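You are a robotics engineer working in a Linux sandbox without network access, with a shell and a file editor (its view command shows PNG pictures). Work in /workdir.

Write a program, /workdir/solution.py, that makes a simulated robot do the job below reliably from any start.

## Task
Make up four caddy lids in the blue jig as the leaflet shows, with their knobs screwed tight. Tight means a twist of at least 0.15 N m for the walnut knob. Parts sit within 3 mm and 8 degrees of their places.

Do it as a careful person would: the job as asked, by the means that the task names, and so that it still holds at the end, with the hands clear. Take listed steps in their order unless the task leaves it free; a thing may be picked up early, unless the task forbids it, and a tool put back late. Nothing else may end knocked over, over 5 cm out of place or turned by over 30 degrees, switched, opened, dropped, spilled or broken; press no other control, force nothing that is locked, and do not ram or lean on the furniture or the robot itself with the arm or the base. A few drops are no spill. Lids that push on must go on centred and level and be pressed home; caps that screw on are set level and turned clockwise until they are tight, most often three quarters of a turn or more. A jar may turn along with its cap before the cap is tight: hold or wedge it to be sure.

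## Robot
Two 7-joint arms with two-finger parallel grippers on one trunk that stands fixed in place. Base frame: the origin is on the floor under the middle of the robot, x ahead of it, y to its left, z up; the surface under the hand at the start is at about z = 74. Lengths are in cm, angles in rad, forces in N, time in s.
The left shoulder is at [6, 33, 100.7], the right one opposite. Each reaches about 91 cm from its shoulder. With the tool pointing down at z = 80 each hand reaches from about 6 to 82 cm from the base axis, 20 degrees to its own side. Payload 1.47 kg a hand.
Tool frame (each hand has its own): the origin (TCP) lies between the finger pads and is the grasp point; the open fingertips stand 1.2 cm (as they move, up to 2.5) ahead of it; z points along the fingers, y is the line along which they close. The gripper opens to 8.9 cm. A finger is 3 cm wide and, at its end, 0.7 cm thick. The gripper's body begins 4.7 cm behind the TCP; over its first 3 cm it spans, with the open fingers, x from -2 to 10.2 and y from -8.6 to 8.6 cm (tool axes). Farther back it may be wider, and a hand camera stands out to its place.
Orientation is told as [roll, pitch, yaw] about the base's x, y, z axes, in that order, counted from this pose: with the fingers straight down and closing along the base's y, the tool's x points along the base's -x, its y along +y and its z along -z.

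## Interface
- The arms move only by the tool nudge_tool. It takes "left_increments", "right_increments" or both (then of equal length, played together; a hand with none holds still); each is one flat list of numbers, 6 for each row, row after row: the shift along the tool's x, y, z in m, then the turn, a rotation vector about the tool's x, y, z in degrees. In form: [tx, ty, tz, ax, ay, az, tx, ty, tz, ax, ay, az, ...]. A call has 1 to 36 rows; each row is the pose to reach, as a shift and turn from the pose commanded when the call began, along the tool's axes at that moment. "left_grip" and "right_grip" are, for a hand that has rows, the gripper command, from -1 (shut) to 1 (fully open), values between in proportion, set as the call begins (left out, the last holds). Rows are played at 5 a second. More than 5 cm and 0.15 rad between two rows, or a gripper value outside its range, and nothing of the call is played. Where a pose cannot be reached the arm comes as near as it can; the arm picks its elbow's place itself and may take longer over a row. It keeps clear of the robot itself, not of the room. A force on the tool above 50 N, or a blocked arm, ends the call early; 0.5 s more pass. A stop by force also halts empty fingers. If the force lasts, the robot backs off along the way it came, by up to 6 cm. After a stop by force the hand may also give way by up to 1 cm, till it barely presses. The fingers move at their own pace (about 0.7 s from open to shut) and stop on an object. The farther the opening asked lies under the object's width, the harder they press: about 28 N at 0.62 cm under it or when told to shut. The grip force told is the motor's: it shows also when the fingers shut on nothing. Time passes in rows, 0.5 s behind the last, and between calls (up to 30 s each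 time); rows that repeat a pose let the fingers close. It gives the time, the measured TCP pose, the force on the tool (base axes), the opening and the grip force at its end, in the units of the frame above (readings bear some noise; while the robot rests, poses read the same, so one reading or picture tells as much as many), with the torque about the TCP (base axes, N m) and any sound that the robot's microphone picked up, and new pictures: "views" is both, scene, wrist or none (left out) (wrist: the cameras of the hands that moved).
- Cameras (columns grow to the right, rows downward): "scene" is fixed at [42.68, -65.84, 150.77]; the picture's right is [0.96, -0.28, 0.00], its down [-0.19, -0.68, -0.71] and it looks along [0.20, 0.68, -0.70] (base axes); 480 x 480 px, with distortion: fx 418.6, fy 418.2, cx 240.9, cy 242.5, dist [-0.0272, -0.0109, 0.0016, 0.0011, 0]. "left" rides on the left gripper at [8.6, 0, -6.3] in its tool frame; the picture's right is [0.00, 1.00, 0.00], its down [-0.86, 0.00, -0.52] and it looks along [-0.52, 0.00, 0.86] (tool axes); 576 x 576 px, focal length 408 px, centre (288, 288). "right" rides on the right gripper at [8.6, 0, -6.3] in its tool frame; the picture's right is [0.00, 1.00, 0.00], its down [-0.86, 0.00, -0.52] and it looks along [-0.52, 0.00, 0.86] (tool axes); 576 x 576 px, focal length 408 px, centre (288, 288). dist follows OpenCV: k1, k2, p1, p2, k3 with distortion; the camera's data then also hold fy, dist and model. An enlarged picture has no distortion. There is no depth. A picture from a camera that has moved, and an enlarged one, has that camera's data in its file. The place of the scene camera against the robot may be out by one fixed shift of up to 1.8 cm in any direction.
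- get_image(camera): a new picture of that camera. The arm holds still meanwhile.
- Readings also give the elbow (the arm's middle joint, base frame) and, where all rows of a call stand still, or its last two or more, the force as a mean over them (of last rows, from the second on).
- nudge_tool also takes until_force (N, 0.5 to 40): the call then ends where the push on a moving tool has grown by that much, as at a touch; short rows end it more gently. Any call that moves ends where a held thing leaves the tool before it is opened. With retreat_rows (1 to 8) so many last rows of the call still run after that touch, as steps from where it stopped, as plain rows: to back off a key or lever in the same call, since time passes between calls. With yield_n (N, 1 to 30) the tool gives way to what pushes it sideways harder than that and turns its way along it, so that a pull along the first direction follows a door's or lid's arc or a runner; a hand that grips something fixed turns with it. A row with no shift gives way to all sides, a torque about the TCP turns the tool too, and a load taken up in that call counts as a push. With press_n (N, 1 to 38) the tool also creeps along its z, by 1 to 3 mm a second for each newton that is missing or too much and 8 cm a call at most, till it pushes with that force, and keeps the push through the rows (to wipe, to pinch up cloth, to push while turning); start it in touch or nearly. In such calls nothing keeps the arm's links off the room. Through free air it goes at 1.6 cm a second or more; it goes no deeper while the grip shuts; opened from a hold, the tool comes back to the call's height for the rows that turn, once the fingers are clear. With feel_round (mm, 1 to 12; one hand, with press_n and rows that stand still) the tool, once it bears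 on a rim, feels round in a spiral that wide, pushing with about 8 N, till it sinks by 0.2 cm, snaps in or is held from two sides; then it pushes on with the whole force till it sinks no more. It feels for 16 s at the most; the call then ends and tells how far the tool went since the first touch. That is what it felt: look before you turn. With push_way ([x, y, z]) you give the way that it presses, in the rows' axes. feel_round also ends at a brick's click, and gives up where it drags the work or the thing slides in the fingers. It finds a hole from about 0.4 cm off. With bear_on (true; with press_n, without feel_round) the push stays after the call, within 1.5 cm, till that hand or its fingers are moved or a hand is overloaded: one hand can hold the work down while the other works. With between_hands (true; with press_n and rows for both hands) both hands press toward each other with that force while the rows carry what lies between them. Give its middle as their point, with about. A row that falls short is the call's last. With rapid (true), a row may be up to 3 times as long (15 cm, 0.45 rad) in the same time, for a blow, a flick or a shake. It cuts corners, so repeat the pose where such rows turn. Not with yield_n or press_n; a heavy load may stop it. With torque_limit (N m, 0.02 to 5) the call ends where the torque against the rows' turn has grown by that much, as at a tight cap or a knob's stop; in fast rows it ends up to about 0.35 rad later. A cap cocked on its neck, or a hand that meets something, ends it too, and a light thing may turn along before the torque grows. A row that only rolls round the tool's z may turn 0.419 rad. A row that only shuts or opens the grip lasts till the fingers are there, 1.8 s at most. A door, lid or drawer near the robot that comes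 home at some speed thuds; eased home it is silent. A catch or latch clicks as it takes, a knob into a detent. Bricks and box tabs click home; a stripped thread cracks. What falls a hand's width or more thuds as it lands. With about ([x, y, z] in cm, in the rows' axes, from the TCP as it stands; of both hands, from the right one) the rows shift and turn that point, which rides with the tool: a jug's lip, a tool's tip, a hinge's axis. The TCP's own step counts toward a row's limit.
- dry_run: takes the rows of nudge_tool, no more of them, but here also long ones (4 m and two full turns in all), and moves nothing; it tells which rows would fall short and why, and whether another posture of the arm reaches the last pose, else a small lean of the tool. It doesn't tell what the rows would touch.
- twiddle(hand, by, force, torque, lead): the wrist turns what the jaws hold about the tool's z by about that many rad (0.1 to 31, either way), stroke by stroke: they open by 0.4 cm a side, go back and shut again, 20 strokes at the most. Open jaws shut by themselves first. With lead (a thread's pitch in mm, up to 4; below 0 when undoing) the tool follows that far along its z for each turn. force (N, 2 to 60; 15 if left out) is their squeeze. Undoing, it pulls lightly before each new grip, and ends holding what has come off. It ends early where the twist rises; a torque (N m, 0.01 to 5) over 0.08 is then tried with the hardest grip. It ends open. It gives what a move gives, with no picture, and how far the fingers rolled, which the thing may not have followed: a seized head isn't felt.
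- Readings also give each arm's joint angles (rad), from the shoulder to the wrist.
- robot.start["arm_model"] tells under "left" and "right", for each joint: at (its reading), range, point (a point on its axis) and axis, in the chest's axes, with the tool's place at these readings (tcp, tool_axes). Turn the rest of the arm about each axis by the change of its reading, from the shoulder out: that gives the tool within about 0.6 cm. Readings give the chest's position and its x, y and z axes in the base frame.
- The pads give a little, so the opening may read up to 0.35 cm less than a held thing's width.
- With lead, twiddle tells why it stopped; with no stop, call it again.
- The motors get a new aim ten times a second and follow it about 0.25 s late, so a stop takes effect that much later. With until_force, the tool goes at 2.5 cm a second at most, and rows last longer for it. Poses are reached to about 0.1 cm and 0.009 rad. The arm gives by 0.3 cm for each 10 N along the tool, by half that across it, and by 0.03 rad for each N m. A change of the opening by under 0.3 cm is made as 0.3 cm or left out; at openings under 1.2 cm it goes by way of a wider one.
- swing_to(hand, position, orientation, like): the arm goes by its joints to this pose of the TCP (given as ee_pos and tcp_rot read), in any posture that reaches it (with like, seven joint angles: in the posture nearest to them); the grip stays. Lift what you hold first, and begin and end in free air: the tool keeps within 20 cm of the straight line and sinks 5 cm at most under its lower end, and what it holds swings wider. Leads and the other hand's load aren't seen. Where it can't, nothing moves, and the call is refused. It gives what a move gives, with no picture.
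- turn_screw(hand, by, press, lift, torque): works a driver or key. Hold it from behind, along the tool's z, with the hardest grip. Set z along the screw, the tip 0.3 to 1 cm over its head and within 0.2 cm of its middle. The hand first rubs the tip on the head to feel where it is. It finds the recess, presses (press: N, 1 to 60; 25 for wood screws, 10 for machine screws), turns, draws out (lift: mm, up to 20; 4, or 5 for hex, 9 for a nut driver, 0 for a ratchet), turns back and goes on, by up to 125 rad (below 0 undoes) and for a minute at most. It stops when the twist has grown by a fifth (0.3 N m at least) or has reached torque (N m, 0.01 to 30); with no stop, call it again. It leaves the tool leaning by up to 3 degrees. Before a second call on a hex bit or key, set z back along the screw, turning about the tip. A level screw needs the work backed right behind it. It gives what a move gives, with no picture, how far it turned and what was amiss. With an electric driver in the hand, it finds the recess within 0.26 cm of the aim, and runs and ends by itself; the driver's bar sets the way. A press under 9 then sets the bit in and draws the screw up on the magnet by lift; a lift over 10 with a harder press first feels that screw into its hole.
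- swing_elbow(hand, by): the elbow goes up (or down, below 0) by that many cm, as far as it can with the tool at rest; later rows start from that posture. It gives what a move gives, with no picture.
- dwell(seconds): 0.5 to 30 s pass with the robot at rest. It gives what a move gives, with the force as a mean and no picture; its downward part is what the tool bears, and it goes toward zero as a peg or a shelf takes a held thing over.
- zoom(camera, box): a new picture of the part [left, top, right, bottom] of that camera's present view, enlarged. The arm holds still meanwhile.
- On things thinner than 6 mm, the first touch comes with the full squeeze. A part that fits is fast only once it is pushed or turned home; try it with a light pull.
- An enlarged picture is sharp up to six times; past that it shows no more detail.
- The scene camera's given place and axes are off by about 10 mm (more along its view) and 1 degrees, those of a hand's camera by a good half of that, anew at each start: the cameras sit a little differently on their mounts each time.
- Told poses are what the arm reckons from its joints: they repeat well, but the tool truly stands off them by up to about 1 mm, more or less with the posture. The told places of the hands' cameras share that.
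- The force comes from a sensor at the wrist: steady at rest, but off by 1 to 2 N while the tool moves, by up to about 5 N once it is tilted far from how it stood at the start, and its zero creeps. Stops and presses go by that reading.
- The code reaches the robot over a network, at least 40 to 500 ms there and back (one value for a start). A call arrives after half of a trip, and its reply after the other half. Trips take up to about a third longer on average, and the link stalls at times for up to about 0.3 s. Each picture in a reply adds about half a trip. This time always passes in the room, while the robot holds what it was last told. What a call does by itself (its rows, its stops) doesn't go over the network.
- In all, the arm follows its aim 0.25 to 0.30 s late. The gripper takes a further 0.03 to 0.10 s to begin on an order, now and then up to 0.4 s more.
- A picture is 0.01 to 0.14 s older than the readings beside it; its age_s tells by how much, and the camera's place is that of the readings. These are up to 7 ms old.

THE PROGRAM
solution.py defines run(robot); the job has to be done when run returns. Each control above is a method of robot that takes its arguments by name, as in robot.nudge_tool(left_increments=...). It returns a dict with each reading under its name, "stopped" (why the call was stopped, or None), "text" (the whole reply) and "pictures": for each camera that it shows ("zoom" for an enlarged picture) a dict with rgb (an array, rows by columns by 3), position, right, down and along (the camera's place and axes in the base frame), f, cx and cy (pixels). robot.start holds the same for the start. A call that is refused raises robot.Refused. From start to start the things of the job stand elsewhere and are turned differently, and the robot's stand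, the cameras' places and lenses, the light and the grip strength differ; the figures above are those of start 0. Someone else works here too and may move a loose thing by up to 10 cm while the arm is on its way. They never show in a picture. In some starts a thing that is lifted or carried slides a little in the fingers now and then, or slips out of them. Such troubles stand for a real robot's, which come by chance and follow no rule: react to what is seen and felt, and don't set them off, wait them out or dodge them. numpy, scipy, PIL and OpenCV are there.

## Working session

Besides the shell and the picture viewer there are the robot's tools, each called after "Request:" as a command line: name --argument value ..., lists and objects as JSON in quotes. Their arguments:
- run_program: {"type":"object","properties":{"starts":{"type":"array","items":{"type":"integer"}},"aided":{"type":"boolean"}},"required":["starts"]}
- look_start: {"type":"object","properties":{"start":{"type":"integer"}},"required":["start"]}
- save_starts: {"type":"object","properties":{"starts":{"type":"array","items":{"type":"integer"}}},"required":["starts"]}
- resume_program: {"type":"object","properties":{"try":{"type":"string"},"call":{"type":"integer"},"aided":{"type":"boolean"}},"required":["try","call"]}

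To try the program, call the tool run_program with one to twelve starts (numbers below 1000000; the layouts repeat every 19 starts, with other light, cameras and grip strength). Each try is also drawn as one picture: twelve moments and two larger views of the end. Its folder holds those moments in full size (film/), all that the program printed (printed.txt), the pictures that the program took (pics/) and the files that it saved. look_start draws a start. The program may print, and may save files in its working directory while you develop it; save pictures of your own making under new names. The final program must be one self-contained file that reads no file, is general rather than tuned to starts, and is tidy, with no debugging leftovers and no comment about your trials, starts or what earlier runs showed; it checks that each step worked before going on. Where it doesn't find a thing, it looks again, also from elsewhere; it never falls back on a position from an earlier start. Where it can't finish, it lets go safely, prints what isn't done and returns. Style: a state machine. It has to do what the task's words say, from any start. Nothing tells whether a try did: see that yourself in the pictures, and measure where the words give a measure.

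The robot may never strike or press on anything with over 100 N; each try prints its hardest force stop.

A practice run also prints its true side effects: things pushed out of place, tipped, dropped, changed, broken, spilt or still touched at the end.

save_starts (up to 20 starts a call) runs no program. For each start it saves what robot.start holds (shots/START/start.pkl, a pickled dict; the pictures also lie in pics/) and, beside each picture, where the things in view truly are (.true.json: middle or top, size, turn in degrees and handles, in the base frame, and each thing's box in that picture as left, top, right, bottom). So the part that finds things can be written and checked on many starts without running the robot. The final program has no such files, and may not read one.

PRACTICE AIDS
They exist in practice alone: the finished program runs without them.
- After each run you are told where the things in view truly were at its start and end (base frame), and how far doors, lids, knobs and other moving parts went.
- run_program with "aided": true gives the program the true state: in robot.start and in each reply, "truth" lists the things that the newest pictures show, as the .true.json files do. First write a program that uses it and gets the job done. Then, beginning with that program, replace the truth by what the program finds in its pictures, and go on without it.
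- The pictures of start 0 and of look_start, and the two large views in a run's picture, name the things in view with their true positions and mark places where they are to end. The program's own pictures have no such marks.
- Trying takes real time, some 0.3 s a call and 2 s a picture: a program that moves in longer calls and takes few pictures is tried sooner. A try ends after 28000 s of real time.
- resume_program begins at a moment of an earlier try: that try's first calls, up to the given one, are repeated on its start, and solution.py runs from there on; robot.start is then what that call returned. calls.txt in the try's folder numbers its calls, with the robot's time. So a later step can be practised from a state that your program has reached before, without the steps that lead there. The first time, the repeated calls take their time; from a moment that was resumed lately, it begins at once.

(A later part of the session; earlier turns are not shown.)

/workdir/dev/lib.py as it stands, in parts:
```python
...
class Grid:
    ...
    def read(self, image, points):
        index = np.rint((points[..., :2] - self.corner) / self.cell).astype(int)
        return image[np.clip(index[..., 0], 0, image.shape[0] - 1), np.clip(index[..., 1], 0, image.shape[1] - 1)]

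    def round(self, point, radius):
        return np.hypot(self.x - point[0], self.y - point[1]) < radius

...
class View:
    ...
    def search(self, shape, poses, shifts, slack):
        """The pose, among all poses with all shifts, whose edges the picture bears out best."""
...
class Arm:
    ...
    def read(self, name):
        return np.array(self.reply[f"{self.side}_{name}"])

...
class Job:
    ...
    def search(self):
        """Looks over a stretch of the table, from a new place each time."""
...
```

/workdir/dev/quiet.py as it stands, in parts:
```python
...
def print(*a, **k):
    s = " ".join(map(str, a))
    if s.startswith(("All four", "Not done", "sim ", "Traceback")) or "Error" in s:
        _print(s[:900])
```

```bash
cd /workdir; grep -n "" runs/018_start1006/trace.txt | sed -n '/knob/,$p' | sed -n 1,60p | cut -c1-150; cat dev/calls.py dev/pic.py
```

```text
129:   452 #267-267 choose knob [ 72.21 -21.6   74.01] right cost 0.0 pitch 0 swing 70>91 pocket 2 cpu 7
130:   462 #267-270 approach [ 72.23 -21.65  74.03] 
131:   468 #270-273 take w 2.56 f 23.7 held [0. 0. 3.] 
132:   473 #273-276 carry  
133:           find_held knob [-0.44  0.    0.19] [-0.01 -0.26 -0.  ] 0.81
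134:           find_seated top [ 0.08 -0.12 -0.03] [ 0.05 -0.14  0.16] 0.93
135:   473 #276-277 align w 2.56 seat [ 0.08 -0.12 -0.03] 
136:   478 #277-279 insert h 0.32 off [0.04 0.07] F [ 0.  -0.4  0.2] 
137:           find_rise -0.06
138:   489 #279-285 start_thread  
139:   489 #285-285 retry  
140:   493 #285-288 carry  
141:           find_held knob [-0.07  0.04  0.05] [-0.02  0.17 -0.  ] 0.86
142:           find_seated top [ 0.18 -0.1  -0.01] [-0.01 -0.03 -0.94] 0.27
143:   493 #288-289 align w 2.56 seat [0. 0. 0.] 
144:   497 #289-291 insert h 0.84 off [ 0.02 -0.01] F [ 0.  -0.4  0.2] 
145:   497 #291-291 retry  
146:   499 #291-294 carry  
147:           find_held knob [-0.01  0.02  0.04] [ 0.  0. -0.] 0.86
148:           find_seated top [ 0.22 -0.12 -0.02] [ 0.    0.01 -1.55] 0.23
149:   499 #294-295 align w 2.56 seat [0. 0. 0.] 
150:   503 #295-297 insert h 0.89 off [-0.01 -0.01] F [-0.3 -0.3  0.5] 
151:   !! retry the knob does not go in
152:   503 #297-297 retry  
153:   503 #297-297 recover  
154:   !! carry the right hand was stopped in row 6 (right hand): the force on the tool passed its limit at 50 N (the readings are from after the stop
155:   506 #297-300 carry  
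156:   506 #300-300 recover  
157:   508 #300-302 carry  
158:           find_held knob [-0.16 -0.14 -0.14] [-0.16 11.42  0.02] 0.54
159:   518 #302-308 put_down  
160:           find_astray at [ 65.7 -26.8  75.5] -> [ 65.83 -26.88  74.04] tilt 2 merit 1.08
161:   530 #308-320 inspect [3, 3, 3, 3] [0, 0, 0, 4] leads [] 
162:   530 #320-320 choose knob [ 65.79 -26.75  73.99] right cost 0.0 pitch 0 swing 81>97 pocket 3 cpu 6
163:   546 #320-323 approach [ 65.87 -26.81  74.04] 
164:   552 #323-326 take w 2.56 f 24.3 held [0.   0.   2.97] 
165:   556 #326-329 carry  
166:           find_held knob [-0.12  0.03  0.03] [ 0.08 -0.07 -0.  ] 0.76
167:           find_seated top [ 0.17 -0.19  0.  ] [ 0.08 -0.04 -1.3 ] 0.35
168:   556 #329-330 align w 2.56 seat [0. 0. 0.] 
169:   558 #330-331 insert h 1.96 off [0.04 0.09] F [-0.2 -0.5 -0.2] 
170:   558 #331-331 retry  
171:   559 #331-333 carry  
172:           find_held knob [0.06 0.   0.03] [ 0.05  0.   -0.  ] 0.79
173:           find_seated top [ 0.23 -0.18 -0.  ] [-0.03 -0.02 -2.75] 0.34
174:   559 #333-334 align w 2.56 seat [0. 0. 0.] 
175:   563 #334-336 insert h 1.05 off [0.02 0.06] F [-0.2 -0.4  0.8] 
176:   563 #336-336 retry  
177:   565 #336-339 carry  
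178:           find_held knob [ 0.03 -0.06  0.01] [ 0.04 -0.18 -0.  ] 0.79
179:           find_seated top [ 0.06 -0.1  -0.  ] [ 0.02 -0.02 -0.49] 0.29
180:   565 #339-340 align w 2.56 seat [0. 0. 0.] 
181:   569 #340-342 insert h 0.78 off [-0.07 -0.02] F [-0.6  0.1  0.5] 
182:   !! retry the knob does not go in
183:   569 #342-342 retry  
184:   569 #342-342 recover  
185:   572 #342-345 carry  
186:           find_held knob [ 0.07  0.03 -0.  ] [ 0.03  0.24 -0.  ] 0.77
187:   582 #345-351 put_down  
188:           find_astray at [ 58.8 -27.4  75.5] -> [ 58.85 -27.43  74.03] tilt 2 merit 1.09
import pickle,sys,numpy as np
st,log=pickle.load(open(f'/workdir/runs/{sys.argv[1]}/log.pkl','rb'))
for i in range(int(sys.argv[2]),min(len(log),int(sys.argv[3]))):
    n,k,r=log[i]
    if isinstance(r,str): print(i,n,'REFUSED',r[:200]);continue
    s='left' if any('left' in str(a) for a in (*k,k.get('hand'),k.get('camera'))) else 'right'
    if n=='dry_run': print(i,n,r['text'][:int(sys.argv[4]) if len(sys.argv)>4 else 60].replace('\n',' '));continue
    if n=='get_image': print(i,n);continue
    rows=np.reshape(k.get(s+'_increments',[0]*6),(-1,6));l=rows[-1]*[100,100,100,1,1,1]
    print(i,round(r['time_s']),s[0],n[:5],len(rows),l.round(1).tolist(),{a[:9]:np.round(b,2).tolist() for a,b in k.items() if 'incr' not in a and a not in('hand','like','push_way','position','orientation')},r[s+'_ee_pos'],round(np.degrees(r[s+'_tcp_rot'][2])),'F',r[s+'_force'],'M',r[s+'_moment'][2],'w',r[s+'_width'],r[s+'_grip_force'],(r['stopped'] or '')[:int(sys.argv[4]) if len(sys.argv)>4 else 70])
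import pickle,sys,numpy as np,cv2
# pic.py run:idx run:idx ... -> tmp/a.png
ims=[];L={}
for a in sys.argv[1:]:
    r,ii=a.split(':')
    L[r]=L.get(r) or pickle.load(open(f'/workdir/runs/{r}/log.pkl','rb'))[1]
    for i in map(int,ii.split(',')):
        while L[r][i][0]!='get_image': i+=1
        p=list(L[r][i][2]['pictures'].values())[0];im=cv2.imdecode(p['rgb'],1)[...,::-1]
        im=np.ascontiguousarray((255*(im/255)**.75).astype(np.uint8));cv2.putText(im,f'{r} {i}',(5,20),0,.6,(0,255,255),2);ims.append(im)
n=min(3,len(ims));ims+=[ims[0]*0]*(-len(ims)%n)
cv2.imwrite('/workdir/tmp/a.png',np.vstack([np.hstack(ims[i:i+n]) for i in range(0,len(ims),n)]))
```

```bash
cd /workdir; python dev/calls.py 018_start1006 270 300 30 | cut -c1-200; python dev/pic.py 018_start1006:276,282,288 018_start1000:280,284,330
```

```text
270 464 r nudge 3 [-0.0, -0.0, 4.5, -0.0, 0.0, -0.0] {} [72.29, -21.76, 80.53] -60 F [0.0, -0.3, 0.0] M 0.01 w 4.19 0.1 
271 467 r nudge 8 [0.0, 0.0, 3.5, -0.0, 0.0, -0.0] {'until_for': 7} [72.25, -21.73, 77.02] -60 F [0.1, -0.1, 0.0] M 0.01 w 4.19 0.0 
272 468 r nudge 2 [0.0, 0.0, 0.0, 0.0, 0.0, 0.0] {'right_gri': -1.0} [72.26, -21.74, 77.03] -60 F [0.2, -0.2, 0.0] M 0.01 w 2.56 23.7 
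273 471 r nudge 5 [-0.0, -0.0, -5.6, 0.0, 0.0, 0.0] {} [72.29, -21.65, 82.55] -60 F [0.0, -0.3, 0.0] M 0.01 w 2.56 24.5 
274 dry_run every row is in reach
275 473 r nudge 9 [24.6, -7.8, -2.4, -0.1, 0.1, 0.0] {} [53.23, -4.33, 84.94] -60 F [0.4, -0.8, -0.1] M 0.01 w 2.56 23.7 
276 get_image
277 476 r nudge 7 [-0.6, 0.0, 2.9, -0.0, 0.4, 0.2] {'until_for': 8} [53.47, -4.71, 81.93] -60 F [-0.2, -0.3, -0.2] M 0.01 w 2.56 24.3 
278 478 r nudge 9 [-0.0, 0.0, 1.3, 0.0, 0.0, 0.0] {'until_for': 3} [53.53, -4.65, 81.52] -60 F [0.0, -0.4, 0.2] M 0.01 w 2.56 23.8 stopped in row 6 (right hand):
279 479 r nudge 1 [-0.0, -0.0, 0.1, 0.0, 0.0, 0.0] {} [53.54, -4.64, 81.52] -60 F [-0.4, -0.5, 2.2] M 0.01 w 2.56 24.2 
280 482 r nudge 11 [0.7, 0.3, 0.1, 0.4, 0.6, -119.4] {'torque_li': 0.1} [53.43, -3.98, 81.53] 59 F [0.6, -0.2, 2.2] M 0.01 w 2.56 23.7 
281 484 r nudge 5 [0.0, 0.0, -0.7, 0.0, 0.0, 0.0] {} [53.46, -4.04, 82.05] 59 F [-0.2, -0.4, -0.2] M 0.01 w 2.56 23.7 
282 get_image
283 486 r nudge 5 [-0.0, 0.0, 0.7, 0.1, 0.0, 0.0] {} [53.49, -3.95, 81.51] 59 F [0.8, -0.2, 2.1] M 0.01 w 2.56 24.0 
284 489 r nudge 14 [0.1, -0.4, -0.0, -0.1, -0.4, 56.3] {} [53.66, -4.25, 81.37] 3 F [-0.6, -0.6, -0.4] M -0.16 w 2.56 23.9 
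285 490 r nudge 1 [0.0, 0.0, -1.0, 0.0, 0.0, 0.0] {} [53.63, -4.26, 82.33] 3 F [0.1, -0.2, -0.7] M 0.01 w 2.56 23.9 
286 dry_run every row is in reach
287 493 r nudge 9 [0.5, 0.1, -2.5, 0.3, -0.3, 62.9] {} [53.2, -4.22, 84.91] -60 F [-0.4, -0.5, -0.8] M 0.01 w 2.56 24.4 
288 get_image
289 496 r nudge 7 [-0.5, -0.0, 3.0, -0.1, 0.1, 0.2] {'until_for': 8} [53.45, -4.68, 82.02] -60 F [0.1, -0.1, 0.2] M 0.01 w 2.56 23.7 
290 497 r nudge 9 [0.0, -0.0, 1.3, -0.0, 0.0, 0.0] {'until_for': 3} [53.45, -4.68, 82.02] -60 F [0.0, -0.4, 0.2] M 0.01 w 2.56 23.9 stopped in row 3 (right hand):
291 498 r nudge 1 [0.0, -0.0, -0.3, 0.0, 0.0, 0.0] {} [53.44, -4.59, 82.34] -60 F [0.0, -0.2, -0.8] M 0.01 w 2.56 24.1 
292 dry_run every row is in reach
293 499 r nudge 1 [0.5, 0.0, -2.6, -0.1, -0.1, -0.1] {} [53.14, -4.21, 84.89] -60 F [0.0, 0.1, -0.7] M 0.0 w 2.56 23.8 
294 get_image
295 502 r nudge 7 [-0.5, -0.0, 3.0, -0.1, 0.1, 0.1] {'until_for': 8} [53.43, -4.7, 82.04] -60 F [0.0, 0.2, 0.2] M 0.02 w 2.56 23.6 
296 503 r nudge 9 [-0.0, -0.0, 1.3, 0.0, -0.0, -0.0] {'until_for': 3} [53.41, -4.71, 82.03] -60 F [-0.3, -0.3, 0.5] M 0.0 w 2.56 23.9 stopped in row 3 (right hand):
297 504 r nudge 1 [0.0, 0.0, -0.3, 0.0, 0.0, 0.0] {} [53.36, -4.71, 82.29] -60 F [-0.1, -0.1, -0.7] M 0.0 w 2.56 23.6 
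298 dry_run every row is in reach
299 506 r nudge 8 [-22.9, -6.6, -0.6, 0.1, -0.4, 0.0] {} [56.18, -15.53, 83.09] -61 F [-0.1, 0.0, 0.0] M 0.0 w 2.59 24.2 stopped in row 6 (right hand):
```

View /workdir/tmp/a.png

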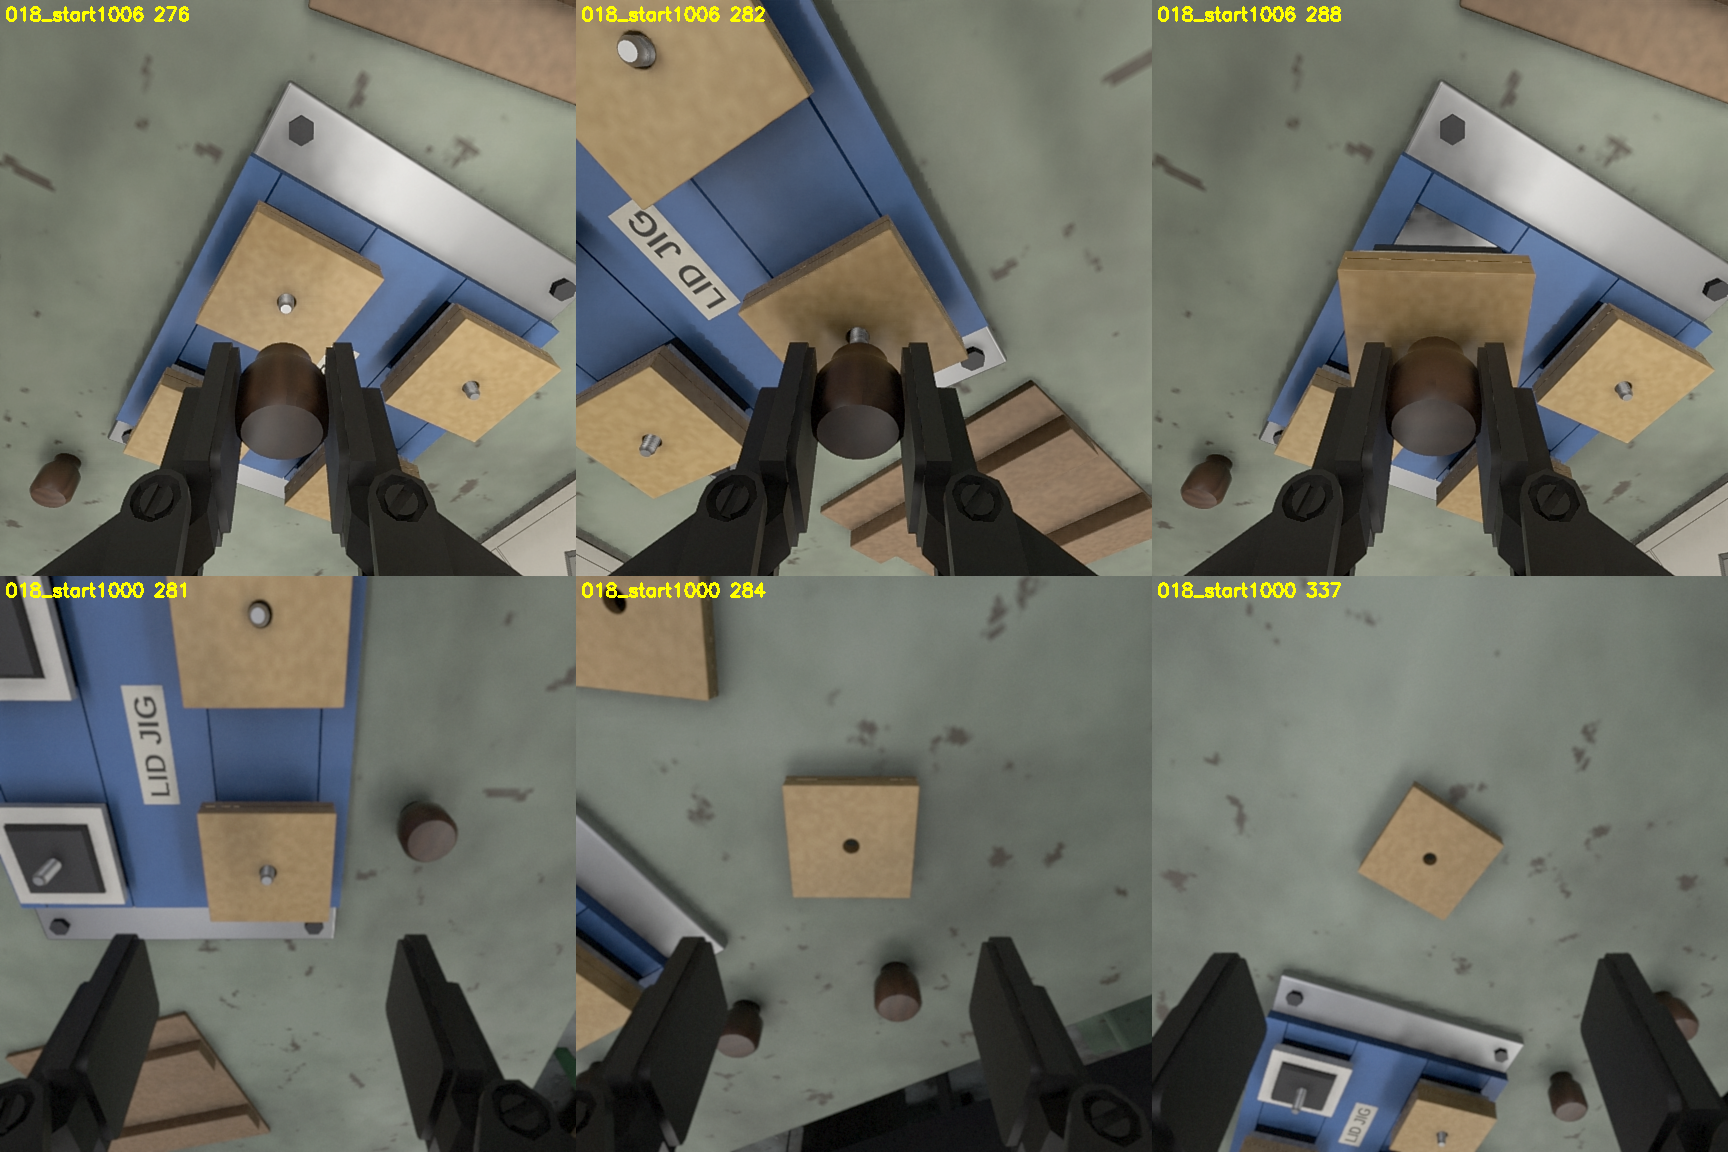

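```bash
cd /workdir; cat > tmp/slides.py <<'E'
import re,glob,numpy as np
for f in sorted(glob.glob('runs/*/trace.txt')):
    L=open(f).read().split('\n')
    for i,l in enumerate(L):
        m=re.match(r'\s+find_held (\w+) \[(.*?)\] \[(.*?)\] (.*)',l)
        if not m: continue
        p=np.array(m[2].split(),float);r=np.array(m[3].split(),float)
        if np.linalg.norm(p)>.25 or abs(r).max()>3:
            nx=' | '.join(re.sub(r'\s+',' ',x)[:48] for x in L[i+1:i+6] if ' insert' in x or 'find_rise' in x or '!!' in x)
            ch=next((x for x in L[i::-1] if ' choose ' in x),'')
            pt=re.search(r'pitch (\S+)',ch)
            if m[1] in __import__('sys').argv[1:]: print(f[5:-10],m[1],p,r.round(0),m[4],'p',pt and pt[1],'A' if 'ASTRAY' in ch else '',nx)
E
python tmp/slides.py knob | cut -c1-190 | head -50; echo;  python tmp/slides.py top | cut -c1-170 | head -40
```

```text
010_start0 knob [-0.24 -0.09  0.07] [ 0.  0. -0.] 0.84 p 0   526 #314-316 insert h 0.29 off [-0.05 0.04] F [
011_start0 knob [-0.06 -0.1  -0.06] [-0. -3. -0.] 0.78 p 15   826 #439-441 insert h 0.12 off [-0.01 -0.07] F  |  find_rise 0.1
012_start1 knob [-0.27 -0.02  0.12] [ 0. -1.  0.] 0.76 p 0   829 #369-371 insert h 0.23 off [-0.07 0.04] F [ |  find_rise 0.59
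012_start2 knob [-0.27 -0.03  0.07] [ 0. -0. -0.] 0.85 p 0   386 #252-254 insert h 0.27 off [0.03 0.02] F [  |  find_rise 0.55
012_start2 knob [-0.2  -0.06  0.2 ] [-0. -0.  0.] 0.76 p 6   602 #371-373 insert h 0.38 off [-0.02 0. ] F [  |  find_rise 0.47
012_start23 knob [-0.17 -0.06  0.23] [ 0.  0. -0.] 0.84 p 6   1026 #555-557 insert h 0.22 off [ 0.02 -0.01] F |  find_rise 0.52
012_start3 knob [-0.22  0.09  0.18] [ 0. -1.  0.] 0.86 p 0   518 #282-284 insert h 0.29 off [-0.02 -0.05] F  |  find_rise -0.22
012_start6 knob [-0.15 -0.05  0.22] [ 0. -0.  0.] 0.80 p 0   861 #491-493 insert h 0.25 off [-0.03 -0.04] F  |  find_rise 0.51
012_start7 knob [-0.21 -0.02  0.18] [ 0. -1. -0.] 0.85 p 0   513 #312-314 insert h 0.24 off [-0.04 -0.03] F  |  find_rise 0.53
012_start7 knob [-0.25 -0.02  0.09] [-0. -0. -0.] 0.79 p 0   632 #373-375 insert h 0.20 off [-0.02 0.09] F [ |  find_rise 0.54
013_start11 knob [-0.23 -0.06  0.26] [ 0. -0.  0.] 0.71 p 0   1789 #1112-1114 insert h 0.62 off [0.03 0.01] F
013_start17 knob [0.05 0.06 0.14] [ 0. -3.  0.] 0.84 p 15   1750 #1055-1057 insert h 0.07 off [-0.05 -0.02] |  find_rise 0.41
013_start18 knob [ 0.35 -0.12  0.1 ] [-0. -7. -0.] 0.64 p 0 A 
013_start18 knob [ 0.15 -0.08  0.26] [ 0.  3. -0.] 0.76 p 0   1554 #830-832 insert h 0.17 off [-0.01 0.01] F  |  find_rise 0.53
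018_start1000 knob [-0.21 -0.03  0.16] [ 0.  0. -0.] 0.79 p 0   748 #372-374 insert h 0.17 off [ 0.12 -0. ] F [ |  find_rise 0.56
018_start1001 knob [-0.29  0.01 -0.01] [-0. -0. -0.] 0.81 p 0   549 #308-310 insert h 0.20 off [-0.1 0.05] F [- |  find_rise 0.36
018_start1003 knob [-0.19 -0.1   0.17] [ 0.  0. -0.] 0.82 p 0   841 #423-425 insert h 0.20 off [0.04 0. ] F [-0 |  find_rise 0.3
018_start1005 knob [-0.15  0.03  0.31] [ 0. -1. -0.] 0.77 p 0   599 #305-307 insert h 0.19 off [-0.01 -0.03] F  |  find_rise 0.45
018_start1006 knob [-0.44  0.    0.19] [-0. -0. -0.] 0.81 p 0   478 #277-279 insert h 0.32 off [0.04 0.07] F [  |  find_rise -0.06
018_start1006 knob [-0.16 -0.14 -0.14] [-0. 11.  0.] 0.54 p 0  
018_start1006 knob [-0.18 -0.03  0.18] [ 0. -0. -0.] 0.77 p 0   1195 #689-691 insert h 0.77 off [ 0.03 -0.03] F
018_start1007 knob [-0.27 -0.03  0.03] [-0. -0. -0.] 0.82 p 0   530 #308-310 insert h 0.25 off [ 0.02 -0. ] F [ |  find_rise 0.56
018_start1011 knob [ 0.26 -0.04 -0.22] [ 0. -3.  0.] 0.83 p 0 A  !! put_down the place on the table is taken
018_start1017 knob [-0.38 -0.02 -0.14] [ 0. -0. -0.] 0.83 p 0   440 #270-272 insert h 0.13 off [-0.01 -0.01] F  |  find_rise 0.52

012_start8 top [-0.29 -0.   -0.24] [ 0. -2. -0.] 0.61 p 0 A 
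012_start8 top [ 0.54 -0.   -1.07] [-0. 21. -0.] 1.00 p 0 A 
012_start8 top [-0.49  0.   -0.17] [ 0. 19.  0.] 0.98 p 0 A 
012_start8 top [-0.53 -0.   -0.16] [ 0. 21. -0.] 0.93 p 0 A 
012_start8 top [-0.31  0.   -0.23] [-0. 21. -0.] 1.00 p 0 A 
012_start8 top [-0.47  0.   -0.46] [-0. 14.  0.] 1.00 p 0 A 
012_start8 top [-0.63 -0.   -0.27] [ 1. 16. -0.] 1.00 p 0 A 
012_start8 top [-0.25  0.06  0.05] [ 0. -1. -0.] 0.68 p 0 A 
013_start10 top [0.16 0.06 0.21] [-0.  0. -0.] 0.98 p 0   1038 #507-509 insert h 0.06 off [-0.06 0.06] F 
013_start11 top [-0.01 -0.02  0.58] [-0. -0. -0.] 0.98 p 0   925 #578-580 insert h 0.03 off [0.07 0.03] F [-
013_start14 top [ 0.04 -0.02 -0.29] [-0. -1. -0.] 1.00 p 0   702 #468-470 insert h -0.13 off [ 0.06 -0.01] F
013_start16 top [-0.1  -0.05 -0.23] [0. 8. 0.] 0.87 p 0 A 
013_start17 top [ 0.29 -0.06  0.05] [-0. -0. -0.] 1.00 p 0 A 
013_start17 top [-0.39 -0.06 -0.04] [ 1. -0. -1.] 0.76 p 0 A 
017_start16 top [ 0.21 -0.09 -0.15] [-0. -1. -2.] 0.82 p None  
018_start1003 top [0.25 0.   0.04] [-0. -0.  0.] 0.98 p 0   374 #204-206 insert h -0.04 off [-0.02 0.03] F 
018_start1006 top [ 0.06 -0.01 -0.66] [ 0. -0.  0.] 0.98 p 0   416 #241-243 insert h -0.08 off [ 0.02 -0.03] F
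018_start1015 top [0.25 0.12 0.13] [ 0.  0. -1.] 0.94 p 0   428 #221-224 insert h -0.04 off [-0.06 0.23] F 
018_start1017 top [ 0.05 -0.09 -0.26] [-0. -0. -0.] 1.00 p 0   355 #219-221 insert h -0.03 off [-0. 0.01] F [0
```

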